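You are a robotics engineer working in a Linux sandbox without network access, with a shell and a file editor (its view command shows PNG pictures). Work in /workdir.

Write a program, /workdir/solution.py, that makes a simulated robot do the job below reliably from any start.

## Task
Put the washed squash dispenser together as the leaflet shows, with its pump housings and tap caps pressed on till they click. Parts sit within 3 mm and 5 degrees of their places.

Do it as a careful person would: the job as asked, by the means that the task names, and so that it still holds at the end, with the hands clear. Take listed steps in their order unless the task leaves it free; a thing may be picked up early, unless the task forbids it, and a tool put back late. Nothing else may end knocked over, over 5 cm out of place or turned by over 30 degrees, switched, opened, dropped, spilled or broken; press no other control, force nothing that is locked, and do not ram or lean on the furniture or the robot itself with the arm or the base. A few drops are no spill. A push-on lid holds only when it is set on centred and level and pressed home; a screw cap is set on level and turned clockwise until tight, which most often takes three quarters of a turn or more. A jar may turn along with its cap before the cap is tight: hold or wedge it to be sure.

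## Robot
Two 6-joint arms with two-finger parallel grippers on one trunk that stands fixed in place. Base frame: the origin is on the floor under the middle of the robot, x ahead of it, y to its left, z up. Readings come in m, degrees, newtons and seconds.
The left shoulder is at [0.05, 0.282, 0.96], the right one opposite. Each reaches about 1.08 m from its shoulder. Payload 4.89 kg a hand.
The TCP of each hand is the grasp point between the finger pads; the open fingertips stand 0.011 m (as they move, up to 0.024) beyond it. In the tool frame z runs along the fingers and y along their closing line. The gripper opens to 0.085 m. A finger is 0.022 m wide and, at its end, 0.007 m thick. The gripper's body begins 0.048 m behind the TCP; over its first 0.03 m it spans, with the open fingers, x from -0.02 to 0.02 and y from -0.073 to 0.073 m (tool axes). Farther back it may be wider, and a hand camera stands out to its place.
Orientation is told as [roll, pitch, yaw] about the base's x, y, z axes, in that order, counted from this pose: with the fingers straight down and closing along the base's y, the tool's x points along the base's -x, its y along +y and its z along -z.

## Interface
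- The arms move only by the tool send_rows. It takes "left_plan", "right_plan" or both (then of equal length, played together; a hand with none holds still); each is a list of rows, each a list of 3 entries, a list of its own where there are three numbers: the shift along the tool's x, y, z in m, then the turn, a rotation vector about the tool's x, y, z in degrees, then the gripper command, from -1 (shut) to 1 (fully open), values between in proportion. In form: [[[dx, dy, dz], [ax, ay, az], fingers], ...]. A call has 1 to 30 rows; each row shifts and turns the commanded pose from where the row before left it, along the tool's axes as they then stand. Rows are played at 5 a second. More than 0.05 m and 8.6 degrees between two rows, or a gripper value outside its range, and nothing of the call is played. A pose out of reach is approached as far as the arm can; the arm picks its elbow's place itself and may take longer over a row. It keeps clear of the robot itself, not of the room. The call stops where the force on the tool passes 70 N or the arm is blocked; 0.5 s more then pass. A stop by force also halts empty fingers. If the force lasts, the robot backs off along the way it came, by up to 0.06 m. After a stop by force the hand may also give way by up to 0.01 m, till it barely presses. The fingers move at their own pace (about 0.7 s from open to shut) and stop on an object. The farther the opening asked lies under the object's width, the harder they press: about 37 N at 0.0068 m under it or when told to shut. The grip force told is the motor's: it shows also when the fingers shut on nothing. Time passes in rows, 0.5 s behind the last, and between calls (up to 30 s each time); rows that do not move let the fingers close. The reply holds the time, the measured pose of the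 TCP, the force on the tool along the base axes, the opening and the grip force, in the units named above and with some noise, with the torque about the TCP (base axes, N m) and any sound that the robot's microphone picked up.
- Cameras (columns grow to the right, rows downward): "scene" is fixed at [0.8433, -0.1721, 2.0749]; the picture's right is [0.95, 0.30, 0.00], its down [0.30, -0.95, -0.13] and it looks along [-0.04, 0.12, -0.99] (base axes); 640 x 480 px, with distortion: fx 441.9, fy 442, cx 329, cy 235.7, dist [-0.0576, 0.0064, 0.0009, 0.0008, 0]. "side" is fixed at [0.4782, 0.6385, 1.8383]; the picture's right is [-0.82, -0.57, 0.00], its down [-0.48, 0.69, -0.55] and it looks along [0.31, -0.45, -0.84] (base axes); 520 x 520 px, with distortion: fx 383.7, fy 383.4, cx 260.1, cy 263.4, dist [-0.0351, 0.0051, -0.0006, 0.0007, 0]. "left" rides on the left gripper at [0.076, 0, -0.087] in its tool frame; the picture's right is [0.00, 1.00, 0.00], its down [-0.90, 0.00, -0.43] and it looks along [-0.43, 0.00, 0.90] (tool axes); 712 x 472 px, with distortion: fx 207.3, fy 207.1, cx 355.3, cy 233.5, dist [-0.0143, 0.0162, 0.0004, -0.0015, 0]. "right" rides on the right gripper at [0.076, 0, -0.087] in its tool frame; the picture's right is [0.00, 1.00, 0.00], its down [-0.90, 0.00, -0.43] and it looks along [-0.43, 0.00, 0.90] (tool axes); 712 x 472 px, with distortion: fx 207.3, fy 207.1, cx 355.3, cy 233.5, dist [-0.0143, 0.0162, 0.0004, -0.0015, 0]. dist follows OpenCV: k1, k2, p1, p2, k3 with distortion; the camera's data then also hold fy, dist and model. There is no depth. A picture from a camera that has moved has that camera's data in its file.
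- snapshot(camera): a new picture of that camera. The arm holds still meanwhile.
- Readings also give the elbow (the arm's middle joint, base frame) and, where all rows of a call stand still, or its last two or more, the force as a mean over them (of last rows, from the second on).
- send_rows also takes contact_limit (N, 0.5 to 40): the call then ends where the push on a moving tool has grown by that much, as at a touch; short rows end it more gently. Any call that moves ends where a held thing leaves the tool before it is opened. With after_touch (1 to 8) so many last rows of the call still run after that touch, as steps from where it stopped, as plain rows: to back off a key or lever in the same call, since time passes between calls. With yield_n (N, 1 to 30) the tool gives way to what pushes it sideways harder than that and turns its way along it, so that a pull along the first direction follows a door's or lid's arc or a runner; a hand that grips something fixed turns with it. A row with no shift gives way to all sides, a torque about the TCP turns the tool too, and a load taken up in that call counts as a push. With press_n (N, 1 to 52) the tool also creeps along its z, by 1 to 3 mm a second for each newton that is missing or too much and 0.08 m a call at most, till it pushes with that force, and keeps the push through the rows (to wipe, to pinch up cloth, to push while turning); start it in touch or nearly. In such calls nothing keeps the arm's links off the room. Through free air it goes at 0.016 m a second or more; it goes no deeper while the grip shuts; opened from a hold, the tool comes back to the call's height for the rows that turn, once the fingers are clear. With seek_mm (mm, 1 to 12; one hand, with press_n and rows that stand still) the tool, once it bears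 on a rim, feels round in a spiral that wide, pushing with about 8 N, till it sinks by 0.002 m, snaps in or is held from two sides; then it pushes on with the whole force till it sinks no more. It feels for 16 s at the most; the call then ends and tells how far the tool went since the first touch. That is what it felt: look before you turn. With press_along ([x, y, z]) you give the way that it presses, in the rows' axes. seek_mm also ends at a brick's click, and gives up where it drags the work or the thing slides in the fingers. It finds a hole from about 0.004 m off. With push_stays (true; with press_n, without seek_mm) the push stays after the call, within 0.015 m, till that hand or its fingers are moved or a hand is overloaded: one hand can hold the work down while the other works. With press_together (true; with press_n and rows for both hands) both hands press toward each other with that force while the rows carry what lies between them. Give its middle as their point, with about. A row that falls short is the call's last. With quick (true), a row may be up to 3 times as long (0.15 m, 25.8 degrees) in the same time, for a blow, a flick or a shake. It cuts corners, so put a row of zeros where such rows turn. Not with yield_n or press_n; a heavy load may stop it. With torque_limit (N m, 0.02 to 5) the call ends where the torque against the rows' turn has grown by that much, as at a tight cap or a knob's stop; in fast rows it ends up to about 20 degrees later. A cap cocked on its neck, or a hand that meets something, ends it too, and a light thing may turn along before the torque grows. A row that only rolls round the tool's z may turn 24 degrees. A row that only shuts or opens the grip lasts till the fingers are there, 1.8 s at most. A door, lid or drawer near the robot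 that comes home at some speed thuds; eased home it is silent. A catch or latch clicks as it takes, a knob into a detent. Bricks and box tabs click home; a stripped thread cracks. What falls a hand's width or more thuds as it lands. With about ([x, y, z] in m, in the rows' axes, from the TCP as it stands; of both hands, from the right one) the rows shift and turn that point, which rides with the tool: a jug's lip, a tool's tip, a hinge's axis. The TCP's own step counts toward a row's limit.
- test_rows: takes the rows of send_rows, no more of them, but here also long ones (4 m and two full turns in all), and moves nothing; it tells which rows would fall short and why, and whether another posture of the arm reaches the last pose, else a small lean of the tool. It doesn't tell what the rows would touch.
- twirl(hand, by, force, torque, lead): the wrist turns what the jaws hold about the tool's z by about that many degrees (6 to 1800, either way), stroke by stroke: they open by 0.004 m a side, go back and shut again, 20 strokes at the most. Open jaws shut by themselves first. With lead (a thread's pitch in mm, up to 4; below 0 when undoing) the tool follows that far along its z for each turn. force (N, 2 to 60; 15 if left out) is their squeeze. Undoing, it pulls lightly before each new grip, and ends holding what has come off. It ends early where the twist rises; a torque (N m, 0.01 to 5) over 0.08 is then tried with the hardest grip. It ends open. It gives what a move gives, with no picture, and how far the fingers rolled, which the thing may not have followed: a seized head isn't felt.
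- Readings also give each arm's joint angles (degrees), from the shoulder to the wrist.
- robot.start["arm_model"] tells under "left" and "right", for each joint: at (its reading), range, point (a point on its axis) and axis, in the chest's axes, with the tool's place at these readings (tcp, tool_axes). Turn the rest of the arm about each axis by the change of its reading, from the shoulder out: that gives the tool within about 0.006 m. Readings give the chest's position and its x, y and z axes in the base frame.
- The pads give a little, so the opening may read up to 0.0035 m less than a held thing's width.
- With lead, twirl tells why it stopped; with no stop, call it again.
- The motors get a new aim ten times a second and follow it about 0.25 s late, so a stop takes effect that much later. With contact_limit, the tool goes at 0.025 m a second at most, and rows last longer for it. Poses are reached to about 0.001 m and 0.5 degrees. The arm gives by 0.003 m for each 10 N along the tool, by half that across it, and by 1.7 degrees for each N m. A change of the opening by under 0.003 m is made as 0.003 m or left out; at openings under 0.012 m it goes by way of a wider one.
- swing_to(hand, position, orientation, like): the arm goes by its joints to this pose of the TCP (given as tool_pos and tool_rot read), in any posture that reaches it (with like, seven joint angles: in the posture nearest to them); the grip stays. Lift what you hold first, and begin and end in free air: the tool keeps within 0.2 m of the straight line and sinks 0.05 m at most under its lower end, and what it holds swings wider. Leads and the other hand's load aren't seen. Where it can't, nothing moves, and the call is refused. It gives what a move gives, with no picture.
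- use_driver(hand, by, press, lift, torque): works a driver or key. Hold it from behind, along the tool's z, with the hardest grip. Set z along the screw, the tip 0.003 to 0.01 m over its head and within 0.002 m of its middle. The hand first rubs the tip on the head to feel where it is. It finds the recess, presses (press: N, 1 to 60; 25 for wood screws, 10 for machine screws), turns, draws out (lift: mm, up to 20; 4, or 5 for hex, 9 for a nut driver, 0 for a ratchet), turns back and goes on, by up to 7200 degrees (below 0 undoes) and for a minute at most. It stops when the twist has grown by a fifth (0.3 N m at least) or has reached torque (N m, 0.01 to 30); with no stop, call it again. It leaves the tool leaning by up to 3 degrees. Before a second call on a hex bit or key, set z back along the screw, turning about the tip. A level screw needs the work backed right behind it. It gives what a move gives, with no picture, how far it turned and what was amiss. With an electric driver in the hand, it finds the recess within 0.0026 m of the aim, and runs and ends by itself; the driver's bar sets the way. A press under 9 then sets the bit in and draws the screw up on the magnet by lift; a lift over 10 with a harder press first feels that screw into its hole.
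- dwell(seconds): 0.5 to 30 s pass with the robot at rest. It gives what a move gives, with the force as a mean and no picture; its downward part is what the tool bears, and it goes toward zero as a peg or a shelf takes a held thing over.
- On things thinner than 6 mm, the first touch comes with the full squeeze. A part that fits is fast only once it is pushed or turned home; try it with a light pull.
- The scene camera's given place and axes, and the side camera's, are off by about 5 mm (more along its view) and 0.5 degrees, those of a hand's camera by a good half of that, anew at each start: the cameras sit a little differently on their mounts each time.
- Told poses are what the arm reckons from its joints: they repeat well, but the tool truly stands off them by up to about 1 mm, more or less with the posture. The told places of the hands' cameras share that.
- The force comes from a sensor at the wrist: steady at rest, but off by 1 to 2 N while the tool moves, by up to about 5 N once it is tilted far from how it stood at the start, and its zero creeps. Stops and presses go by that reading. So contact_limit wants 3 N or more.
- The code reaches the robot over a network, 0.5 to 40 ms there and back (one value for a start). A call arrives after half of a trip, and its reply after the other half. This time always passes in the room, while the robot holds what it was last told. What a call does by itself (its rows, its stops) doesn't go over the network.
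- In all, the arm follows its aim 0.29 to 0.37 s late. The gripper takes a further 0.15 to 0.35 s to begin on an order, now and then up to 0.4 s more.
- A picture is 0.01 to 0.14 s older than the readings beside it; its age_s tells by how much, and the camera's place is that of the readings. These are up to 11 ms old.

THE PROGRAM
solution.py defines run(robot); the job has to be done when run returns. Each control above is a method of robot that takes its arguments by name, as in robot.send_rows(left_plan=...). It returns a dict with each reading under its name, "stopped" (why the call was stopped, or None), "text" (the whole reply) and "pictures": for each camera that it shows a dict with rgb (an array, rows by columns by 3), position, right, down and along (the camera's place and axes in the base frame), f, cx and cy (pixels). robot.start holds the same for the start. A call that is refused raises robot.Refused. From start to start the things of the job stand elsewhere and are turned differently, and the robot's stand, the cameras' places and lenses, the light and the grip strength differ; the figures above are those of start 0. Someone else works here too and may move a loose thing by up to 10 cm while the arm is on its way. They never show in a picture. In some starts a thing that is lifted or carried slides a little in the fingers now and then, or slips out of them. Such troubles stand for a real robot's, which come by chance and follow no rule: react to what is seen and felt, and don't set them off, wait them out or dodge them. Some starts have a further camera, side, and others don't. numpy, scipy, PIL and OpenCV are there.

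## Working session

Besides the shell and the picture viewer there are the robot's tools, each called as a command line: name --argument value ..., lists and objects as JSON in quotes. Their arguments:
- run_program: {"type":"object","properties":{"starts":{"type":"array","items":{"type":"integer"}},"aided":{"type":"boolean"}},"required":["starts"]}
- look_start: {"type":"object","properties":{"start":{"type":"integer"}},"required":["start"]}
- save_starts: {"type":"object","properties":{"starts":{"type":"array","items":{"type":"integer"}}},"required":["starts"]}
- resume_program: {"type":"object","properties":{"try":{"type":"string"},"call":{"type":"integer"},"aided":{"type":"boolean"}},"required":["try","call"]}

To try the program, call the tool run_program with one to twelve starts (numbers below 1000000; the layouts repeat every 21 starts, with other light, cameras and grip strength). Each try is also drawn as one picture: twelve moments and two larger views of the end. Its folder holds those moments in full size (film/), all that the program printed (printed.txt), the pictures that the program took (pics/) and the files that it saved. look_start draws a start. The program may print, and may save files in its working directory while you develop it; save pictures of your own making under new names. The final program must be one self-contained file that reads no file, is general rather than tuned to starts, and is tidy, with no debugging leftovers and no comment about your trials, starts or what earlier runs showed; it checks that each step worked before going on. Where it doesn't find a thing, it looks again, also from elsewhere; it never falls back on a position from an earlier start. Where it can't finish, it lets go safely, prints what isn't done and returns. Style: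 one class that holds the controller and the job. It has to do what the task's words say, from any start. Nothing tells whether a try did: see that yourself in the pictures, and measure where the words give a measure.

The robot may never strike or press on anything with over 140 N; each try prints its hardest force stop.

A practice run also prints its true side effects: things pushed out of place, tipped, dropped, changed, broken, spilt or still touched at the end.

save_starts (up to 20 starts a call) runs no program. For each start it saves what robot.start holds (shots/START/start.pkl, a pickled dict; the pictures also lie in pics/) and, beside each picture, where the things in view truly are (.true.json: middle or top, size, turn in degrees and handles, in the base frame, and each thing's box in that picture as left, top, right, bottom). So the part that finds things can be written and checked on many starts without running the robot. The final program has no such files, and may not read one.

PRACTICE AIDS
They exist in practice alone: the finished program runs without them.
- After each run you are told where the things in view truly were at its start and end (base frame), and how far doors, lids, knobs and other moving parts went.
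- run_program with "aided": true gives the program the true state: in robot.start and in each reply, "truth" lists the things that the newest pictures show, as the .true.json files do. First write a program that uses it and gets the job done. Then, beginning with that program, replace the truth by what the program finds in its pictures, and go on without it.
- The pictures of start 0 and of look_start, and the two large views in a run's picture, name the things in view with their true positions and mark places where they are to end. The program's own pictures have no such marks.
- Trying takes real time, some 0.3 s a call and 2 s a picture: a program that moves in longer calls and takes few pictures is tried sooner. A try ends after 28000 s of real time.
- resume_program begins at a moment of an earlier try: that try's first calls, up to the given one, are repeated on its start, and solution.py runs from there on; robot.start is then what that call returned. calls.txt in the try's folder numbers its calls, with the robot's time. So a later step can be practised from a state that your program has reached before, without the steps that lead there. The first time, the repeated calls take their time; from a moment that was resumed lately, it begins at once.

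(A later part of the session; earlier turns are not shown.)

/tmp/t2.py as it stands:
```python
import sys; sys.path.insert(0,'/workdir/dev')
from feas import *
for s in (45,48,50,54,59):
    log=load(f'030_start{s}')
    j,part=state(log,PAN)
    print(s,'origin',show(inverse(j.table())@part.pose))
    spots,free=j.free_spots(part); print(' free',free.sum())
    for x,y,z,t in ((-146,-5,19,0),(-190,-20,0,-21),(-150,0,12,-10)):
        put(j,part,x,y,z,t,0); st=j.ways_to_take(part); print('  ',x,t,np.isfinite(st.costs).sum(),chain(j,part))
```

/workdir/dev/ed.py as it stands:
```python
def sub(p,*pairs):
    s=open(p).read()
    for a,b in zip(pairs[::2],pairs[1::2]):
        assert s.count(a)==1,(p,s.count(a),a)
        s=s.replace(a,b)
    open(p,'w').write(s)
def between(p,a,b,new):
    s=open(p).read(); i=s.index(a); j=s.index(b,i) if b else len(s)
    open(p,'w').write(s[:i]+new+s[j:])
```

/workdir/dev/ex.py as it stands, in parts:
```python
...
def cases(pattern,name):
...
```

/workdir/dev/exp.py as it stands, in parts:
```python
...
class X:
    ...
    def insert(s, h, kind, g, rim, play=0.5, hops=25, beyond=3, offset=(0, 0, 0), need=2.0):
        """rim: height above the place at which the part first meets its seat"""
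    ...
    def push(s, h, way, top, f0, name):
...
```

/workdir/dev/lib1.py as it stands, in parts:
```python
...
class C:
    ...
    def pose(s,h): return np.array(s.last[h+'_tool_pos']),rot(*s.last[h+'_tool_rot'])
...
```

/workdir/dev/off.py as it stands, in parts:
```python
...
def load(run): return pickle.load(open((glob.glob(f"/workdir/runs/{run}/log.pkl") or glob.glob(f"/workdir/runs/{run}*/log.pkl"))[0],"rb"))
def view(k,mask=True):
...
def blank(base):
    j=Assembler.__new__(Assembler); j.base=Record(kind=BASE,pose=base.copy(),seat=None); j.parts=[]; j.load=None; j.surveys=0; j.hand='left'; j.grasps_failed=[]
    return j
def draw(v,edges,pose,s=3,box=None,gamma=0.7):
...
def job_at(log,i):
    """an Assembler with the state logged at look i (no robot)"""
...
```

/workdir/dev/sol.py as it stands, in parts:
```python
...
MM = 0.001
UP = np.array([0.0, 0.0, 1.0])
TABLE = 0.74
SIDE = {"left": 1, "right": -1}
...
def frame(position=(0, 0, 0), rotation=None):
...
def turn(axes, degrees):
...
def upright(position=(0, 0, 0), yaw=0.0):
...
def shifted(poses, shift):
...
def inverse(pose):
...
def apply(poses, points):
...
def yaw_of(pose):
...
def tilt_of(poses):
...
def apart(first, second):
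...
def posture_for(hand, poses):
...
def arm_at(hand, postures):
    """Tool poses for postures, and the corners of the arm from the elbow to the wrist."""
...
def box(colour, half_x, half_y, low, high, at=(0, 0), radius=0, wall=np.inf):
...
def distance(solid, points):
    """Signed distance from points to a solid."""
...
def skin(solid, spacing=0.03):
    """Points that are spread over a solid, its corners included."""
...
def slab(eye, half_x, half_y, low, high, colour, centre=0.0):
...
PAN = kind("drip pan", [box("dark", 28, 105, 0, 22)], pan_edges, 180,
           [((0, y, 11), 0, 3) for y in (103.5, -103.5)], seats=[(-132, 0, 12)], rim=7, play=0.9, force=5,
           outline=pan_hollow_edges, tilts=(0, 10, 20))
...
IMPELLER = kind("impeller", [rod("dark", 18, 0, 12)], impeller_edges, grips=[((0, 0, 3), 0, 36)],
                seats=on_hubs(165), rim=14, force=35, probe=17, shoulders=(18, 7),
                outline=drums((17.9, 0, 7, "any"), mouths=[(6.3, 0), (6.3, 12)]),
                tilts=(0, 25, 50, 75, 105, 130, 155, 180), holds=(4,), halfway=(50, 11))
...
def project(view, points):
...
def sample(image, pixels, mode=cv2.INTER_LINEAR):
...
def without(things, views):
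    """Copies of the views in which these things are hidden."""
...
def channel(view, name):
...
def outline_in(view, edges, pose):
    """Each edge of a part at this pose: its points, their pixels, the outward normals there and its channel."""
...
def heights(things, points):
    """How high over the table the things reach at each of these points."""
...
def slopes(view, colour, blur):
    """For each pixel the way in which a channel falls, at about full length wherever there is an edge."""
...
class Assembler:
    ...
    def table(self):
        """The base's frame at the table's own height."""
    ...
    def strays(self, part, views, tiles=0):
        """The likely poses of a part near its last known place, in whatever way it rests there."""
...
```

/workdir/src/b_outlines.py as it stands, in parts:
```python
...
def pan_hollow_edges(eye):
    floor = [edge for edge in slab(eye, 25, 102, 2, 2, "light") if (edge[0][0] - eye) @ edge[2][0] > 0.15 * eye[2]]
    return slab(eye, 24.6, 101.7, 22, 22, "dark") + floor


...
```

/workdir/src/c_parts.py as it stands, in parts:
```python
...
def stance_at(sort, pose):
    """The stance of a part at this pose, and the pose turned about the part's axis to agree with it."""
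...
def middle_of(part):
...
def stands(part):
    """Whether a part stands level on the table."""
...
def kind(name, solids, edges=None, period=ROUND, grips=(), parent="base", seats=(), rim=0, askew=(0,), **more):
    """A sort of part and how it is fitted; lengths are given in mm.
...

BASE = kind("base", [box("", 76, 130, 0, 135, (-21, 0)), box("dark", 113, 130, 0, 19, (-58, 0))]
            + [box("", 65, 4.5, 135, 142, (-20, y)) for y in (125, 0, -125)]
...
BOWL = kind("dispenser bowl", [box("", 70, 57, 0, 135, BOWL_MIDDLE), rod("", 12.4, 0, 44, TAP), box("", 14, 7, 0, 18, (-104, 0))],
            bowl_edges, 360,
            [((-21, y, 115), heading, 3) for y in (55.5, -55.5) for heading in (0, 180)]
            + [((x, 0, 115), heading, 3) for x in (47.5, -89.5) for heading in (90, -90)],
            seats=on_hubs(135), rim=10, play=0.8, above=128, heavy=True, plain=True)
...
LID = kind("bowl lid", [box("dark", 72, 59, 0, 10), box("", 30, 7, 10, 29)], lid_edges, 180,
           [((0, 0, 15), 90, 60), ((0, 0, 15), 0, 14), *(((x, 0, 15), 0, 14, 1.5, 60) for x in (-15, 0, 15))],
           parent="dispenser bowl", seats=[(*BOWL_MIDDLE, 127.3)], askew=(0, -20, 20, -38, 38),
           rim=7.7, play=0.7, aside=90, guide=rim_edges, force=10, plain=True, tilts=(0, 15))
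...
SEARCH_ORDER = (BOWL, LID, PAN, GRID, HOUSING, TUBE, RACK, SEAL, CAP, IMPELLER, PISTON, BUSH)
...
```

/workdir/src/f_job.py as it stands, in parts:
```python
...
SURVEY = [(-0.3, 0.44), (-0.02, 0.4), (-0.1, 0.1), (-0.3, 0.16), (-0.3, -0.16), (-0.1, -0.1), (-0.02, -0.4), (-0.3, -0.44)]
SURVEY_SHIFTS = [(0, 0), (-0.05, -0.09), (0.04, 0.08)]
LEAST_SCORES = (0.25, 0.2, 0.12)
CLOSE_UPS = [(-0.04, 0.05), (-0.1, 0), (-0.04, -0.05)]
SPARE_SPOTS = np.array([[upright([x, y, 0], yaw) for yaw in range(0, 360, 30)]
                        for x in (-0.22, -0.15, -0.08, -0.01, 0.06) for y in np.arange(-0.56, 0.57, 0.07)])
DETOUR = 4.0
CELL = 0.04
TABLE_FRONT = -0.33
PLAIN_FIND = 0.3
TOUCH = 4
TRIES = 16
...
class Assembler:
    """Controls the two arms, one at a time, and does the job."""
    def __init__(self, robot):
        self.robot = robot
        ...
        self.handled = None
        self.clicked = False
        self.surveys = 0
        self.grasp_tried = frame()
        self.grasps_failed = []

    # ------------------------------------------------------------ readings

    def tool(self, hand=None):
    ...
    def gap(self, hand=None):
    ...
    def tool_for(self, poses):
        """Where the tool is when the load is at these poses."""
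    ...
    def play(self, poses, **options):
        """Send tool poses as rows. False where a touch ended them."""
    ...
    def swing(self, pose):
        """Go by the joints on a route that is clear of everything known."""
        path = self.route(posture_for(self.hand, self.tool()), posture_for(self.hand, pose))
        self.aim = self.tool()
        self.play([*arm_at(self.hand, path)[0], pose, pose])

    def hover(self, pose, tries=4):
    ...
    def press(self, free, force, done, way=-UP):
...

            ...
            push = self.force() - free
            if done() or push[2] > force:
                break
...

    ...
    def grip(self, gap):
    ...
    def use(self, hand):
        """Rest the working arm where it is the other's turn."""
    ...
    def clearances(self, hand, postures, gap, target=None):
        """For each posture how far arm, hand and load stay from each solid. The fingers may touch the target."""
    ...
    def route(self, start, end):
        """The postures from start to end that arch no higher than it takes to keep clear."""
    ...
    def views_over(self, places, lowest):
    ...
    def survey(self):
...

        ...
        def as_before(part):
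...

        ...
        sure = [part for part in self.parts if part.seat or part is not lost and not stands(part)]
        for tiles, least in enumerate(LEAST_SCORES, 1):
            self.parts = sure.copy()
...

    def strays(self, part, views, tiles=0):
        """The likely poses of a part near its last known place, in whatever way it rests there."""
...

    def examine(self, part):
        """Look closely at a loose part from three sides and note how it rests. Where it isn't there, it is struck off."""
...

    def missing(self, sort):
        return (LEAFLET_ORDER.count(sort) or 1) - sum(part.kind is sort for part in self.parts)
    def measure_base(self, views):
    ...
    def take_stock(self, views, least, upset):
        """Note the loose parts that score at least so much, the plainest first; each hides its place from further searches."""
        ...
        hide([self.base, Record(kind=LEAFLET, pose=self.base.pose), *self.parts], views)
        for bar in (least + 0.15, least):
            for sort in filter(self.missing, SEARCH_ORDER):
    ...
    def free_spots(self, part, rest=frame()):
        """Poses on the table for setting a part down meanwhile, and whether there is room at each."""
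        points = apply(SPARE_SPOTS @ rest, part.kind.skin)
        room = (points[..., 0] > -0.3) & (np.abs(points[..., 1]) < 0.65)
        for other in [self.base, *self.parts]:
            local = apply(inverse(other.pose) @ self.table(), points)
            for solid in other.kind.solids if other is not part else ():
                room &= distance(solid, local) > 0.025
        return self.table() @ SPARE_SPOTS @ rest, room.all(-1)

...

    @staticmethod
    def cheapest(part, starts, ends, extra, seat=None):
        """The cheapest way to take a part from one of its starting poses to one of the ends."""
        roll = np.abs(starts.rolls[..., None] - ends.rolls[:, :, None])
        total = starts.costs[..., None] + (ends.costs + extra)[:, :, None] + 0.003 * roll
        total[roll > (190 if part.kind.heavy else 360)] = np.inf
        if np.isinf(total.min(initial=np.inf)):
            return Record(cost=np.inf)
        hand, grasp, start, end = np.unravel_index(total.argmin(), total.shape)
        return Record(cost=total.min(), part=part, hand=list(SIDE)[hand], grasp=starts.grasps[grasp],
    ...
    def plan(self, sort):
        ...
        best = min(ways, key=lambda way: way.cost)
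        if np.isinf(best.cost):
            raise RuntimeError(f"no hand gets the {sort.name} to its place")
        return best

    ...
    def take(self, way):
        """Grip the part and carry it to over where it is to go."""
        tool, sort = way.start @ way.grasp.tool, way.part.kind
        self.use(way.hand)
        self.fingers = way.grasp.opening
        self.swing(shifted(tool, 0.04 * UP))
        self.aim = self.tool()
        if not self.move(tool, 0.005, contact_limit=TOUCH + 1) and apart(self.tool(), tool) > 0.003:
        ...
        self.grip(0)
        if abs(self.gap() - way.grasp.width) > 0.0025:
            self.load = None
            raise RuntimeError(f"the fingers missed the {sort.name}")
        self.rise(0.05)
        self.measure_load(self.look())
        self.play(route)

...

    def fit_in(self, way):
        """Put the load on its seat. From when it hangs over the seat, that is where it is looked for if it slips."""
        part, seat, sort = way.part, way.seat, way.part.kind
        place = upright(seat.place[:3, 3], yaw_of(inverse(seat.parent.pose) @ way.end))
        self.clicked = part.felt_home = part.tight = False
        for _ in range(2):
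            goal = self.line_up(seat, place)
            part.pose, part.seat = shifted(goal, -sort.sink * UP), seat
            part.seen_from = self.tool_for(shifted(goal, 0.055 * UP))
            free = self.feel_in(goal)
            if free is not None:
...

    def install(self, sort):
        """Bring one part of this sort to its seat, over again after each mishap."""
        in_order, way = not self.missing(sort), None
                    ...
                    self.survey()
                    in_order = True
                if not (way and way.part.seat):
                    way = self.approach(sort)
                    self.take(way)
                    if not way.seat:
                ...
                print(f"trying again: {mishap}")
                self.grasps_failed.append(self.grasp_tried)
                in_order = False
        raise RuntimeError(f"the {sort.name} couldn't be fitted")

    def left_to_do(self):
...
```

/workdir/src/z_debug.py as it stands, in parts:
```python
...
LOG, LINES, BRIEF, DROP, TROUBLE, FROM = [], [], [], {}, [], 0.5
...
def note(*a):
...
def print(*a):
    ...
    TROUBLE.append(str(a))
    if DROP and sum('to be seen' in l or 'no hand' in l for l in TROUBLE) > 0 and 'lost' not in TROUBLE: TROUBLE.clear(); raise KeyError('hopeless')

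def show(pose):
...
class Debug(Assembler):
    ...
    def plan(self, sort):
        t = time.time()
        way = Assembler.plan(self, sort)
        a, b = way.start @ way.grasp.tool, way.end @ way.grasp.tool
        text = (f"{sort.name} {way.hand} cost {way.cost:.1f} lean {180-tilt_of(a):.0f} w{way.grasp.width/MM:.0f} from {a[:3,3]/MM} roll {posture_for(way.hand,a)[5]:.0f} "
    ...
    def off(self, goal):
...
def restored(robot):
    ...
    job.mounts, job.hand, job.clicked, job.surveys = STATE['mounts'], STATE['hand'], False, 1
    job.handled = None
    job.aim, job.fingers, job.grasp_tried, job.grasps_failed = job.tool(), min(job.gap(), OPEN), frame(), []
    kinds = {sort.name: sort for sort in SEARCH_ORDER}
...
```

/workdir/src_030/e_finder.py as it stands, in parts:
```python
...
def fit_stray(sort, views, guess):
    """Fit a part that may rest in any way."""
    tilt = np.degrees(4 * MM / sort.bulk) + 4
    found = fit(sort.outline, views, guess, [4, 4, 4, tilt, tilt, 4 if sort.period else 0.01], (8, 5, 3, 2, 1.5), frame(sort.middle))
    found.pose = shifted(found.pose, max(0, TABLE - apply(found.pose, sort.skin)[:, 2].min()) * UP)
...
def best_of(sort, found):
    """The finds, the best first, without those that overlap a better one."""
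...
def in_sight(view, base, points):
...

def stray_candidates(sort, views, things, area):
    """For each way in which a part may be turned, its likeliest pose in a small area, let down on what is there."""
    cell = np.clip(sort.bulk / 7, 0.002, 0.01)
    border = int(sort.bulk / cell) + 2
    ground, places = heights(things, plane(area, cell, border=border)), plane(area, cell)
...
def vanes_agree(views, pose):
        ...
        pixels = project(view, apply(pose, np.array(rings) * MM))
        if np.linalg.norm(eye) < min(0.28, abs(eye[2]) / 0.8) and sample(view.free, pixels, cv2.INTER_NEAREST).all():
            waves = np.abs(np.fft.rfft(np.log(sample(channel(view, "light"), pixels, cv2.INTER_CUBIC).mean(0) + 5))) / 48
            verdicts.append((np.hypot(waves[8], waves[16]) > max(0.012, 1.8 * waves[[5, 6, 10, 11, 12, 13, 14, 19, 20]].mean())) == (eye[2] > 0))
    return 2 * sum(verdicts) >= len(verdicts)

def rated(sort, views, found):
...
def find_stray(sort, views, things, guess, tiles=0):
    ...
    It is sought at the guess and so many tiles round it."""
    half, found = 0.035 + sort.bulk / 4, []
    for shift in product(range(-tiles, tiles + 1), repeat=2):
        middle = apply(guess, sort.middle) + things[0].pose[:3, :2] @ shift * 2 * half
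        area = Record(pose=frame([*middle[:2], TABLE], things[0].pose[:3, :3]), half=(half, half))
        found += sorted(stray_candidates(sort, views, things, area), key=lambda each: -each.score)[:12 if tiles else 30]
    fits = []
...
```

View /tmp/m.png

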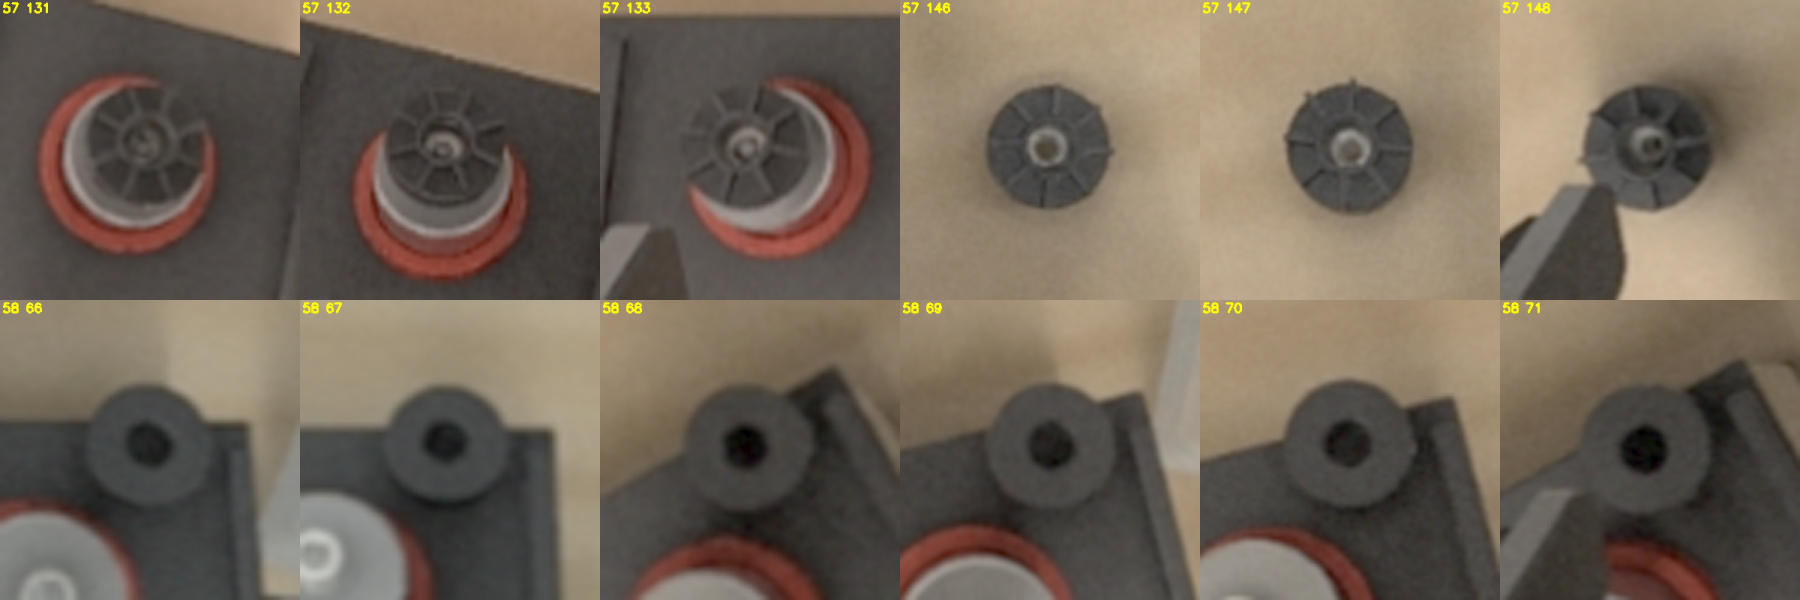

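```bash
cd /workdir && cat > /tmp/t5.py <<'E'
import sys; sys.path.insert(0,'/workdir/dev')
from ex import *
import sol
old=sol.vanes_agree
for c in cases('030_start5[78]','impeller'):
    if c[4] not in (131,146,66): continue
    run,name,pos,rot,i=c; log=load(run); j=job_at(log,i); j.load=None; sort=IMPELLER; pose=j.table()@frame(pos*MM,turn('xyz',rot))
    j.parts=[p for p in j.parts if not (p.kind is sort and not p.seat and apart(p.pose,pose)<0.002)]
    views=[view(k) for k in log[i:i+3]]
    f=j.strays(Record(kind=sort,pose=pose,seat=None),views)[0]; print(run,i,f.score,show(inverse(j.table())@f.pose))
    angles=np.linspace(0,2*np.pi,96,endpoint=False)
    for v in views:
        eye=apply(inverse(f.pose),v.pose[:3,3])
        for z in (0,6,11.5,-4):
            rings=[np.c_[r*np.cos(angles),r*np.sin(angles),np.full(96,z)] for r in (10.5,12.5,14.5)]
            px=project(v,apply(f.pose,np.array(rings)*MM))
            w=np.abs(np.fft.rfft(np.log(sample(channel(v,'light'),px,cv2.INTER_CUBIC).mean(0)+5)))/48
            print('  ',eye/MM,z,round(np.hypot(w[8],w[16]),3),round(w[[5,6,10,11,12,13,14,19,20]].mean(),3),sample(v.free,px,cv2.INTER_NEAREST).all(),end='')
        print()
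E
python3 /tmp/t5.py | sed 's/  */ /g' | cut -c1-260
```

```text
030_start57 131 0.2951245257854018 [ 0.6 -62.7 180.9] [-175.1 19.3 -162.3]
 [ -51. 16.5 -238.2] 0 0.06 0.035 True [ -51. 16.5 -238.2] 6 0.073 0.027 True [ -51. 16.5 -238.2] 11.5 0.06 0.028 True [ -51. 16.5 -238.2] -4 0.037 0.038 True
 [ 14.9 -12.3 -258.8] 0 0.057 0.032 True [ 14.9 -12.3 -258.8] 6 0.063 0.033 True [ 14.9 -12.3 -258.8] 11.5 0.063 0.031 True [ 14.9 -12.3 -258.8] -4 0.054 0.031 True
 [ -23.3 -80.9 -239. ] 0 0.044 0.035 True [ -23.3 -80.9 -239. ] 6 0.055 0.04 True [ -23.3 -80.9 -239. ] 11.5 0.063 0.034 True [ -23.3 -80.9 -239. ] -4 0.042 0.032 True
030_start57 146 0.5724475747548537 [-148.9 -211. 16.6] [-177.6 4.5 -72.4]
 [ -56.3 -8.7 -189.8] 0 0.038 0.009 True [ -56.3 -8.7 -189.8] 6 0.029 0.018 True [ -56.3 -8.7 -189.8] 11.5 0.033 0.018 True [ -56.3 -8.7 -189.8] -4 0.076 0.007 True
 [ -27.9 61.7 -195.2] 0 0.008 0.016 True [ -27.9 61.7 -195.2] 6 0.029 0.024 True [ -27.9 61.7 -195.2] 11.5 0.019 0.019 True [ -27.9 61.7 -195.2] -4 0.07 0.012 True
 [ 43.5 26.4 -199.5] 0 0.074 0.044 False [ 43.5 26.4 -199.5] 6 0.091 0.05 False [ 43.5 26.4 -199.5] 11.5 0.064 0.042 False [ 43.5 26.4 -199.5] -4 0.049 0.031 False
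030_start58 66 0.44531079644771154 [ 47.4 -97.6 133.8] [ -4.2 -10.6 0.4]
 [-12.7 44.1 298.9] 0 0.004 0.003 True [-12.7 44.1 298.9] 6 0.001 0.003 True [-12.7 44.1 298.9] 11.5 0.003 0.004 True [-12.7 44.1 298.9] -4 0.006 0.003 True
 [-73.9 -6.6 304.3] 0 0.004 0.004 True [-73.9 -6.6 304.3] 6 0.008 0.004 True [-73.9 -6.6 304.3] 11.5 0.009 0.004 True [-73.9 -6.6 304.3] -4 0.004 0.004 True
 [ 5.7 -71.4 270.2] 0 0.006 0.004 True [ 5.7 -71.4 270.2] 6 0.013 0.004 True [ 5.7 -71.4 270.2] 11.5 0.015 0.004 True [ 5.7 -71.4 270.2] -4 0.005 0.004 True
```

```bash
cd /workdir && python3 - <<'E'
import sys; sys.path.insert(0,'/workdir/dev')
from ed import *
p='/workdir/src/e_finder.py'
sub(p,'''def stray_candidates(sort, views, things, area):
    """For each way in which a part may be turned, its likeliest pose in a small area, let down on what is there."""
    cell = np.clip(sort.bulk / 7, 0.002, 0.01)
''','''def stray_candidates(sort, views, things, area, cell):
    """For each way in which a part may be turned, its likeliest pose in a small area, let down on what is there."""
''','''    half, found = 0.035 + sort.bulk / 4, []
''','''    half, cell, found = 0.035 + sort.bulk / 4, np.clip(sort.bulk / 7, 0.002, 0.01 if tiles else 0.004), []
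''','stray_candidates(sort, views, things, area), key','stray_candidates(sort, views, things, area, cell), key',
'''            verdicts.append((np.hypot(waves[8], waves[16]) > max(0.012, 1.8 * waves[[5, 6, 10, 11, 12, 13, 14, 19, 20]].mean())) == (eye[2] > 0))
''','''            eightfold, other = np.hypot(waves[8], waves[16]), waves[[5, 6, 10, 11, 12, 13, 14, 19, 20]].mean()
            verdicts.append(eightfold > max(0.012, 1.8 * other) if eye[2] > 0 else eightfold + other < 0.024)
''','min(0.28, abs(eye[2]) / 0.8)','min(0.33, abs(eye[2]) / 0.8)')
E
./build.sh; time OMP_NUM_THREADS=1 python3 dev/ex.py '0[23][089]*' pan impeller
```

```text
43:17 pan off1 0.76 t0/0 e1
45:18 pan off12 0.42 t3/0 e1
48:18 pan off24 0.23 t1/0 e15
48:21 pan off37 0.22 t2/0 e16
48:24 pan off148 0.09 t25/0 e226 | 0.09 t13/0 e196
48:27 pan off56 0.18 t0/0 e15
48:41 pan off10 0.16 t6/0 e13
48:44 pan off339 0.03 t0/0 e292 | 0.04 t0/0 e255
48:47 pan off93 0.10 t37/0 e47 | 0.08 t66/0 e91
48:64 pan off548 0.09 t17/0 e592 | 0.07 t14/0 e534
50:18 pan off15 0.18 t6/22 e67 | 0.18 t15/22 e36
54:18 pan off5 0.32 t28/20 e4 | 0.07 t25/20 e77
56:16 pan off1 0.78 t0/0 e2
59:18 pan off23 0.36 t10/10 e16
25:8 impe off2 0.40 t180/180 e1
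25:20 impe off129 0.70 t0/180 e104
25:23 impe off105 0.61 t180/180 e105
25:27 impe off17 0.70 t180/180 e1
25:30 impe off1 0.64 t180/180 e1
25:37 impe off1 0.60 t180/180 e1
25:48 impe off25 0.64 t180/180 e1
25:51 impe off1 0.64 t180/180 e1
25:62 impe off20 0.71 t0/0 e1
42:109 impe off2 0.63 t0/0 e2
42:130 impe off2 0.62 t0/0 e1
42:154 impe off32 0.17 t15/19 e3 | 0.04 t70/19 e59
42:157 impe off84 0.26 t166/19 e89
42:160 impe off125 0.31 t74/19 e183 | 0.12 t53/19 e165
57:131 impe off21 0.26 t45/4 e7
57:142 impe off2 0.29 t18/4 e3
57:146 impe off1 0.55 t4/3 e1
57:153 impe off408 0.77 t180/4 e473
57:156 impe off497 0.74 t180/3 e497
57:160 impe off31 0.55 t44/43 e1
57:163 impe off1 0.69 t42/43 e1
58:66 impe off34 0.50 t170/180 e4 | 0.16 t48/180 e58
58:69 impe off1 0.48 t179/180 e2
58:80 impe off2 0.50 t176/180 e2
58:84 impe off22 0.78 t0/0 e1
real	1m22.512s
user	2m41.182s
sys	0m0.911s
```

```bash
cd /workdir && python3 - <<'E'
import sys; sys.path.insert(0,'/workdir/dev')
from ed import *
p='/workdir/src/e_finder.py'
sub(p,'(8, 5, 3, 2, 1.5), frame(sort.middle))','(4, 3, 2, 2, 1.5), frame(sort.middle))')
sub('/workdir/src/c_parts.py','box("dark", 113, 130, 0, 19, (-58, 0))]','box("dark", 113, 130, 0, 12, (-58, 0)), box("", 32, 109, 0, 19, (-132, 0), wall=3)]')
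E
./build.sh; time OMP_NUM_THREADS=1 python3 dev/ex.py '0[23][089]*' pan impeller | paste - - | column -t -s$'\t'
```

```text
bash: column: command not found

real	1m14.954s
user	2m27.497s
sys	0m0.983s
```

```bash
cd /workdir && OMP_NUM_THREADS=1 python3 dev/ex.py '0[23][089]*' pan impeller | paste - - 
```

```text
43:17 pan off1 0.76 t0/0 e1	45:18 pan off12 0.42 t3/0 e1
48:18 pan off24 0.23 t2/0 e14	48:21 pan off37 0.22 t3/0 e15
48:24 pan off148 0.09 t13/0 e197 | 0.05 t15/0 e219	48:27 pan off56 0.19 t19/0 e48
48:41 pan off10 0.67 t1/0 e1	48:44 pan off339 0.03 t0/0 e303 | 0.03 t0/0 e257
48:47 pan off93 0.08 t23/0 e49 | 0.03 t0/0 e119	48:64 pan off548 0.10 t12/0 e589 | 0.07 t14/0 e534
50:18 pan off15 0.17 t30/22 e46 | 0.09 t19/22 e68	54:18 pan off5 0.34 t28/20 e4 | 0.07 t25/20 e76
56:16 pan off1 0.78 t0/0 e2	59:18 pan off23 0.69 t6/10 e1
25:8 impe off2 0.39 t180/180 e1	25:20 impe off129 0.69 t0/180 e104 | 0.00 t68/180 e132
25:23 impe off105 0.61 t180/180 e105	25:27 impe off17 0.70 t180/180 e1
25:30 impe off1 0.65 t180/180 e1	25:37 impe off1 0.60 t180/180 e1
25:48 impe off25 0.63 t180/180 e1	25:51 impe off1 0.65 t180/180 e1
25:62 impe off20 0.71 t0/0 e1	42:109 impe off2 0.62 t0/0 e2
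42:130 impe off2 0.62 t0/0 e1	42:154 impe off32 0.17 t15/19 e3 | 0.04 t70/19 e59
42:157 impe off84 0.26 t166/19 e89	42:160 impe off125 0.31 t74/19 e183 | 0.13 t58/19 e165
57:131 impe off21 0.30 t16/4 e3	57:142 impe off2 0.29 t18/4 e3
57:146 impe off1 0.54 t5/3 e1	57:153 impe off408 0.78 t180/4 e473
57:156 impe off497 0.75 t180/3 e497	57:160 impe off31 0.56 t44/43 e1
57:163 impe off1 0.68 t41/43 e1	58:66 impe off34 0.49 t170/180 e4 | 0.16 t48/180 e58
58:69 impe off1 0.47 t176/180 e2	58:80 impe off2 0.51 t178/180 e3
58:84 impe off22 0.78 t0/0 e1	
```

```bash
cd /workdir && cat > /tmp/t6.py <<'E'
import sys; sys.path.insert(0,'/workdir/dev')
from ex import *
import sol
def variant(rim,floor,outer):
    def edges(eye):
        f=[e for e in slab(eye,25,102,2,2,floor or 'any') if (e[0][0]-eye)@e[2][0]>0.15*eye[2]] if floor else []
        return (slab(eye,24.6,101.7,22,22,rim) if rim else [])+f+(slab(eye,28,105,0.5,21.7,outer) if outer else [])
    return edges
C=[c for c in cases('030*','pan') if (c[0][-2:],c[4]) in (('45',18),('48',18),('48',21),('48',24),('50',18),('54',18),('59',18))]
for v in (('any','any',None),('any','any','any'),('dark','light','dark'),('dark',None,'dark'),('any',None,'dark'),(None,'light','dark')):
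    PAN.outline=variant(*v)
    with Pool(2) as p: print(v,' || '.join(' '.join(r.split(' | ')[0].split()[3:]) for r in p.map(one,C)),flush=True)
E
OMP_NUM_THREADS=1 python3 /tmp/t6.py
```

```text
('any', 'any', None) 0.56 t7/0 e1 || 0.43 t2/0 e0 || 0.40 t4/0 e8 || 0.11 t11/0 e175 || 0.36 t10/22 e12 || 0.41 t2/20 e11 || 0.53 t6/10 e1
('any', 'any', 'any') 0.33 t2/0 e1 || 0.22 t1/0 e3 || 0.20 t21/0 e11 || 0.08 t20/0 e170 || 0.31 t0/22 e10 || 0.33 t0/20 e9 || 0.45 t5/10 e3
('dark', 'light', 'dark') 0.13 t13/0 e12 || 0.16 t0/0 e16 || 0.15 t0/0 e16 || 0.08 t7/0 e174 || 0.26 t23/22 e1 || 0.28 t21/20 e2 || 0.37 t5/10 e3
('dark', None, 'dark') 0.14 t0/0 e32 || 0.10 t21/0 e41 || 0.10 t17/0 e37 || 0.12 t3/0 e174 || 0.21 t0/22 e10 || 0.15 t36/20 e57 || 0.31 t4/10 e4
('any', None, 'dark') 0.36 t4/0 e7 || 0.24 t16/0 e26 || 0.23 t16/0 e22 || 0.12 t4/0 e173 || 0.34 t0/22 e10 || 0.33 t0/20 e9 || 0.35 t14/10 e5
(None, 'light', 'dark') 0.34 t13/0 e9 || 0.41 t17/0 e6 || 0.40 t16/0 e6 || 0.07 t0/0 e131 || 0.46 t7/22 e3 || 0.45 t20/20 e2 || 0.32 t0/10 e17
```

```bash
cd /workdir && cat > /tmp/t7.py <<'E'
import sys; sys.path.insert(0,'/workdir/dev')
from ex import *
def full(eye):
    return slab(eye,24.6,101.7,22,22,'dark')+slab(eye,25,102,2,2,'light')+slab(eye,28,105,22,22,'light')+slab(eye,28,105,0.5,0.5,'dark')
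ims=[]
for s,sign in ((45,0),(48,0),(50,-1),(54,-1),(59,-1)):
    log=load(f'030_start{s}'); t=[t for k in log[18:21] for t in k['truth'] if t['name']=='drip pan'][0]
    R=turn('z',t['yaw']+90+(180 if abs(t['yaw']+90)>90 else 0))@turn('y',sign*t['tilt']); pose=frame(t['centre']-R@PAN.middle,R); print(s,show(inverse(log[18]['base'])@pose))
    for i in (18,19):
        v=view(log[i]); out=[]
        for pts,px,n,c in outline_in(v,full,pose):
            out.append((sample(slopes(v,c,0.7),px)*n).sum(-1).mean())
        print('  ',np.array(out).reshape(4,4).round(1).tolist(), apply(inverse(pose),v.pose[:3,3])/MM)
    ims.append(draw(view(log[19]),lambda e:full(e)[:8],pose,s=4,gamma=0.5))
w=max(im.shape[1] for im in ims)
cv2.imwrite('/tmp/m.png',np.vstack([np.pad(im,((0,0),(0,w-im.shape[1]),(0,0))) for im in ims]))
E
python3 /tmp/t7.py
```

```text
45 [-143.2   -4.6   19.2] [-0.   0.  -0.9]
   [[-0.4, 1.0, 0.8, 0.8], [0.9, -1.0, 0.5, 0.8], [0.7, -0.9, 0.1, -0.3], [-0.3, 1.0, 0.8, -0.7]] [-17.4  45.3 329.2]
   [[0.8, 0.8, 0.9, 0.8], [0.8, -0.7, 0.8, 0.8], [0.6, -0.8, -0.3, 0.1], [-0.9, 0.7, -0.2, -0.1]] [-78.8  -4.3 326.3]
48 [-132.4   -0.    12.3] [-0.  0.  0.]
   [[-0.2, 0.7, 0.9, 0.9], [0.9, -0.6, 0.0, 0.8], [0.7, -0.1, -0.5, 0.1], [-0.3, 0.1, 0.9, -0.8]] [-30.   60.  343.4]
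   [[0.7, 0.6, 0.9, 0.8], [0.9, 0.4, 0.8, 0.8], [0.4, 0.2, -0.4, 0.3], [-0.8, -0.0, 0.3, -0.4]] [-93.2  11.  343.2]
50 [-186.7  -21.7   11. ] [  0.  -22.    0.1]
   [[-0.2, 0.9, 1.0, 1.0], [0.2, 0.8, 0.5, 0.9], [0.8, -0.8, -0.9, -0.9], [0.2, -0.3, 0.9, -0.6]] [104.6  51.3 331.4]
   [[-0.4, 1.0, 1.0, 1.0], [0.3, 0.9, 1.0, 0.9], [0.5, -1.0, -0.8, -0.9], [-0.5, 0.7, -0.6, 0.7]] [ 50.7   0.6 351.5]
54 [-190.7    4.3    9.7] [  0. -20.   0.]
   [[-0.3, 1.0, 1.0, 1.0], [0.6, 0.9, 0.8, 0.9], [0.9, -1.0, -1.0, -0.9], [-0.0, -0.2, 0.9, -0.8]] [ 88.7  48.4 277.3]
   [[-0.7, 1.0, 1.0, 1.0], [0.1, 0.7, 1.0, 1.0], [0.7, -1.0, -0.8, -0.8], [-0.7, 0.9, -0.5, -0.5]] [ 33.9  -1.  297.7]
59 [-147.    -0.7   17. ] [  0.  -10.   -0.8]
   [[0.2, 1.0, 0.8, 0.5], [-0.2, -0.9, 0.2, 0.5], [0.1, -0.9, -0.7, -0.4], [0.1, 1.0, 0.8, -0.2]] [ 20.1  52.1 342.5]
   [[0.8, 0.2, 0.8, 0.7], [-0.2, -0.6, 0.6, 0.5], [0.7, -1.0, -0.4, -0.3], [0.8, 1.0, 0.2, 0.2]] [-36.3   0.8 352.8]
```

View /tmp/m.png

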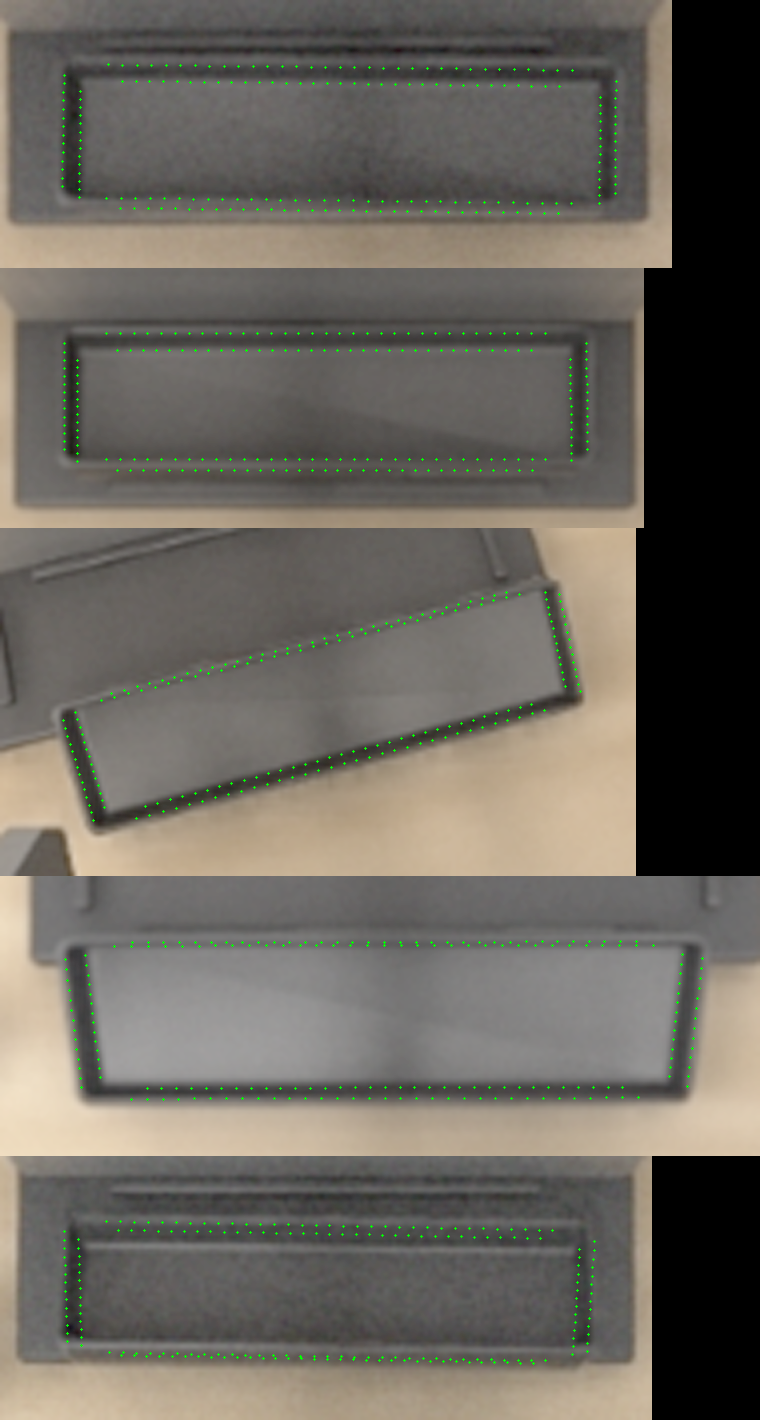

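```bash
cd /workdir && python3 - <<'E'
import sys; sys.path.insert(0,'/workdir/dev')
from ed import *
p='/workdir/src/e_finder.py'
between(p,'def find_stray(','def squared(','''def nudged(sort, pose):
    """Poses round this one, from which a fit may find other edges."""
    moves = [frame(np.eye(3)[axis] * size * MM) for axis in range(3) for size in (-13, -6, 6, 13)]
    moves += [frame(rotation=turn(axis, size)) for axis in "xy" for size in (-12, 12)]
    return pose @ frame(sort.middle) @ moves @ frame(-sort.middle)


def find_stray(sort, views, things, guess, tiles=0):
    """The best poses of a part that rests in any way on the table or on the things, of which the base is the first.
    It is sought at the guess and so many tiles round it."""
    def fitted(pose):
        showing = [view for view in views if in_sight(view, things[0], apply(pose, [sort.middle]))]
        return rated(sort, showing, fit_stray(sort, showing, pose))

    half, cell, found = 0.035 + sort.bulk / 4, np.clip(sort.bulk / 7, 0.002, 0.01 if tiles else 0.004), []
    for shift in product(range(-tiles, tiles + 1), repeat=2) if views else ():
        middle = apply(guess, sort.middle) + things[0].pose[:3, :2] @ shift * 2 * half
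        area = Record(pose=frame([*middle[:2], TABLE], things[0].pose[:3, :3]), half=(half, half))
        found += sorted(stray_candidates(sort, views, things, area, cell), key=lambda each: -each.score)[:12 if tiles else 30]
    fits = best_of(sort, [fitted(pose) for pose in [guess] + [each.pose for each in sorted(found, key=lambda each: -each.score)[:50]]])
    for _ in range(2):
        fits = best_of(sort, fits + [fitted(pose) for each in fits[:2] for pose in nudged(sort, each.pose)])
    return fits


''')
E
./build.sh; sed -i "s/^for v in .*/for v in (('dark','light',None),('any','light',None),('any','any',None)):/" /tmp/t6.py; time OMP_NUM_THREADS=1 python3 /tmp/t6.py
```

```text
('dark', 'light', None) 0.42 t3/0 e1 || 0.53 t3/0 e1 || 0.62 t2/0 e1 || 0.09 t19/0 e220 || 0.19 t30/22 e49 || 0.36 t28/20 e3 || 0.69 t6/10 e1
('any', 'light', None) 0.50 t5/0 e0 || 0.45 t3/0 e1 || 0.56 t2/0 e1 || 0.11 t27/0 e204 || 0.44 t19/22 e5 || 0.48 t16/20 e3 || 0.59 t6/10 e1
('any', 'any', None) 0.56 t7/0 e1 || 0.43 t2/0 e0 || 0.52 t1/0 e1 || 0.15 t13/0 e171 || 0.37 t11/22 e15 || 0.41 t2/20 e11 || 0.53 t6/10 e1
real	1m50.343s
user	3m15.799s
sys	0m0.554s
```

```bash
cd /workdir && python3 - <<'E'
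import sys; sys.path.insert(0,'/workdir/dev')
from ed import *
sub('/workdir/src/b_outlines.py','slab(eye, 24.6, 101.7, 22, 22, "dark")','slab(eye, 24.6, 101.7, 22, 22, "any")')
p='/workdir/src/f_job.py'
sub(p,'''LEAST_SCORES = (0.25, 0.2, 0.12)
''','''LEAST_SCORES = (0.25, 0.2, 0.12)
LEAST_CLOSE_SCORES = (0.4, 0.3, 0.22)
PLAIN_FIND = 0.6
''','''SPARE_SPOTS = np.array([[upright([x, y, 0], yaw) for yaw in range(0, 360, 30)]
                        for x in (-0.22, -0.15, -0.08, -0.01, 0.06) for y in np.arange(-0.56, 0.57, 0.07)])
''','''SPARE_PLACES = [upright([x, y, 0]) for x in (-0.22, -0.15, -0.08, -0.01, 0.06) for y in np.arange(-0.56, 0.57, 0.07)]
SPARE_TURNS = np.array([upright(yaw=yaw) for yaw in range(0, 360, 30)])
''','PLAIN_FIND = 0.3\n','',
'''        self.grasps_failed = []
''','''        self.grasps_failed = []
        self.doubted = []
        self.vacated = []
''',
'if done() or push[2] > force:','if done() or push[2] > force or np.linalg.norm(push) > 62:',
'''        """Go by the joints on a route that is clear of everything known."""
        path = self.route(posture_for(self.hand, self.tool()), posture_for(self.hand, pose))
        self.aim = self.tool()
        self.play([*arm_at(self.hand, path)[0], pose, pose])
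''','''        """Go by the joints on a route that is clear of everything known; by touch at the end where that is tight."""
        path = self.route(posture_for(self.hand, self.tool()), posture_for(self.hand, pose))
        tight = self.clearances(self.hand, path[-1:], self.fingers or self.gap()).min() < 0.004
        poses, self.aim = [*arm_at(self.hand, path)[0], pose, pose], self.tool()
        self.play(poses[:-5] if tight else poses)
        if tight and not self.play(poses[-5:], contact_limit=12):
            raise RuntimeError("something is in the arm's way")
''')
between(p,'        for tiles, least in enumerate(LEAST_SCORES, 1):','    def missing(self, sort):','''        for tiles, (least, least_close) in enumerate(zip(LEAST_SCORES, LEAST_CLOSE_SCORES), 1):
            self.parts = sure.copy()
            shift = SURVEY_SHIFTS[self.surveys % len(SURVEY_SHIFTS)]
            self.surveys += 1
            views += self.views_over(np.add(SURVEY[::SIDE[self.hand]], shift), 0.28)
            self.measure_base(views)
            self.take_stock(views, 0.1 if lost else least, SEARCH_ORDER if least == LEAST_SCORES[-1] else [lost and lost.kind])
            for part in self.parts[len(sure):] if lost else ():
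                if part.kind.edges and not as_before(part) and self.examine(part, least_close):
                    sure.append(part)
            if lost and self.missing(lost.kind) and (found := self.seek(lost, views, tiles)).score > least_close:
                sure.append(Record(kind=lost.kind, pose=found.pose, seat=None))
                self.parts.append(sure[-1])
            if not any(self.missing(sort) for sort in SEARCH_ORDER):
                return

    def strays(self, part, views, tiles=0):
        """The likely poses of a part near its last known place, in whatever way it rests there.
        A place counts for less where it has been tried in vain."""
        others = [other for other in self.parts if other is not part]
        views = without([other for other in others if not other.seat or other.kind is part.kind], views)
        things = [other for other in others if part.kind is LID or BOWL.name not in (other.kind.name, other.kind.parent)]
        finds = [squared(part.kind, views, found) for found in find_stray(part.kind, views, [self.base, *things], part.pose, tiles)[:4]]
        for found in finds:
            tries = sum(np.linalg.norm(apply(found.pose, part.kind.middle) - place) < 0.012 for place in self.doubted)
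            found.score *= max(0.45, 0.7**tries)
        return best_of(part.kind, finds)[:3]

    def close_look(self, part, pose):
        """The best find of a loose part near a pose, as seen from three sides; seen anew where it lies off to one side."""
        others, kept = [other for other in [self.base, *self.parts] if other is not part], part.pose
        for _ in range(2):
            part.pose, middle = pose, apply(pose, part.kind.middle)
            height = heights(others, middle[None])[0] + part.kind.skin[:, 2].max() + 0.085
            found = self.strays(part, self.views_over(apply(inverse(self.table()), middle)[:2] + CLOSE_UPS, height))[0]
            if found.score < 0.1 or np.hypot(*(apply(found.pose, part.kind.middle) - middle)[:2]) < 0.025:
                break
            pose = found.pose
        part.pose = kept
        return found

    def examine(self, part, least=LEAST_CLOSE_SCORES[-1]):
        """Note from close by how a loose part rests. Where it isn't there, it is struck off."""
        found = self.close_look(part, part.pose)
        if found.score > least:
            part.pose = found.pose
        else:
            self.parts = [other for other in self.parts if other is not part]
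        return found.score > least

    def seek(self, lost, views, tiles):
        """The best find at the place where a part was lost or, unless that is plain, among what looks like it round there."""
        best = self.close_look(lost, lost.pose)
        for guess in self.strays(lost, views, tiles) if best.score < PLAIN_FIND else ():
            if best.score < PLAIN_FIND:
                best = max(best, self.close_look(lost, guess.pose), key=lambda found: found.score)
        return best

''')
sub(p,'for bar in (least + 0.15, least):','for bar in sorted({0.4, 0.25, least}, reverse=True):',
'''        points = apply(SPARE_SPOTS @ rest, part.kind.skin)
        room = (points[..., 0] > -0.3) & (np.abs(points[..., 1]) < 0.65)
''','''        spots = np.array(SPARE_PLACES + self.vacated)[:, None] @ SPARE_TURNS @ rest
        points = apply(spots, part.kind.skin)
        room = (points[..., 0] > TABLE_FRONT + 0.025) & (np.abs(points[..., 1]) < 0.65)
''','room &= distance(solid, local) > 0.025','room &= distance(solid, local) > 0.02',
'return self.table() @ SPARE_SPOTS @ rest, room.all(-1)','return self.table() @ spots, room.all(-1)',
'''        if np.isinf(best.cost):
            raise RuntimeError(f"no hand''','''        if np.isinf(best.cost):
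            self.handled = loose[0][0]
            raise RuntimeError(f"no hand''',
'''        tool, sort = way.start @ way.grasp.tool, way.part.kind
        self.use(way.hand)
        self.fingers = way.grasp.opening
        self.swing(shifted(tool, 0.04 * UP))
''','''        tool, sort, standing = way.start @ way.grasp.tool, way.part.kind, stands(way.part)
        self.use(way.hand)
        if self.fingers != way.grasp.opening:
            self.grip(way.grasp.opening)
        self.swing(shifted(tool, 0.04 * UP))
''','if abs(self.gap() - way.grasp.width) > 0.0025:','if abs(self.gap() - way.grasp.width) > (0.0025 if standing else 0.004):',
'''            raise RuntimeError(f"the fingers missed the {sort.name}")
''','''            raise RuntimeError(f"the fingers missed the {sort.name}")
        if standing:
            self.vacated.append(inverse(self.table()) @ upright([*way.start[:2, 3], TABLE], yaw_of(way.start)))
''',
'''    def fit_in(self, way):
''','''    @staticmethod
    def assign(way, goal):
        """From now on the way's part counts as being on its seat, though not as home."""
        part = way.part
        part.pose, part.seat = shifted(goal, -part.kind.sink * UP), way.seat
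        part.seen_from, part.felt_home, part.tight = shifted(goal, 0.055 * UP) @ way.grasp.tool, False, False

    def fit_in(self, way):
''','''        self.clicked = part.felt_home = part.tight = False
''','''        self.clicked = False
''','''            part.pose, part.seat = shifted(goal, -sort.sink * UP), seat
            part.seen_from = self.tool_for(shifted(goal, 0.055 * UP))
''','''            self.assign(way, goal)
''',
'''    def install(self, sort):
''','''    def catch(self, way):
        """Where a part that can be pushed down has fallen on to the seat that it was going to, leave it there."""
        for part in self.parts if way.seat and way.part.kind.shoulders else ():
            centred = np.hypot(*(middle_of(part) - way.end[:3, 3])[:2]) < 0.005
            if part.kind is way.part.kind and not part.seat and centred and tilt_of(stance_at(part.kind, part.pose)[1]) < 25:
                way.part, self.clicked = part, False
                self.assign(way, way.end)
                part.tight = True

    def install(self, sort):
''','''                    in_order = True
                if not (way''','''                    in_order = True
                    if way:
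                        self.catch(way)
                if not (way''',
'''                self.grasps_failed.append(self.grasp_tried)
''','''                self.grasps_failed.append(self.grasp_tried)
                if self.handled and not self.load and not stands(self.handled):
                    self.doubted.append(middle_of(self.handled))
''')
p='/workdir/src/z_debug.py'
between(p,'    def examine(self, part):','    def strays(self','''    def close_look(self, part, pose):
        note('   examine', part.kind.name, show(inverse(self.table()) @ pose), 'look', len(LOG))
        r = Assembler.close_look(self, part, pose)
        near = [t for t in self.truth or [] if t['name'] == part.kind.name]
        mid = apply(r.pose, part.kind.middle)
        t = min(near, key=lambda t: np.linalg.norm(t['centre'] - mid)) if near else None
        note(f'   examined {r.score:.2f}', show(inverse(self.table()) @ r.pose), f'tilt {tilt_of(r.pose):.0f}', t and f"truth-est {(t['centre'] - mid) / MM} tilt {t['tilt']}")
        return r

    def catch(self, way):
        before = way.part
        Assembler.catch(self, way)
        if way.part is not before: note('   CAUGHT'); BRIEF.append('C')

''')
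sub(p,"    job.handled = None\n","    job.handled, job.doubted, job.vacated = None, [], []\n",
"        t = time.time()\n        r = Assembler.strays(self, part, views, tiles)\n        note(","        t = time.time()\n        r = Assembler.strays(self, part, views, tiles)\n        if tiles: note(",
"for l in TROUBLE) > 0 and","for l in TROUBLE) > 2 and")
sub('/workdir/dev/off.py',"j.grasps_failed=[]","j.grasps_failed=[]; j.doubted=[]; j.vacated=[]")
E
./build.sh; sed -i 's/    print(s,.origin.*/    j.vacated=[inverse(j.table())@upright([*part.pose[:2,3],TABLE],yaw_of(part.pose))]/' /tmp/t2.py; python3 /tmp/t2.py
```

```text
 free 10
   -146 0 35 ['FAIL']
   -190 -21 40 ['6:61>40', '1:40>40']
   -150 -10 33 ['tap cap2:40>40', 'FAIL']
 free 22
   -146 0 35 ['FAIL']
   -190 -21 40 ['6:61>40', '1:40>40']
   -150 -10 34 ['FAIL']
 free 8
   -146 0 34 ['FAIL']
   -190 -21 39 ['6:61>40', '1:40>40']
   -150 -10 32 ['FAIL']
 free 4
   -146 0 35 ['FAIL']
   -190 -21 41 ['6:53>32', '1:40>40']
   -150 -10 34 ['FAIL']
 free 26
   -146 0 35 ['FAIL']
   -190 -21 40 ['6:61>40', '1:40>40']
   -150 -10 33 ['FAIL']
```

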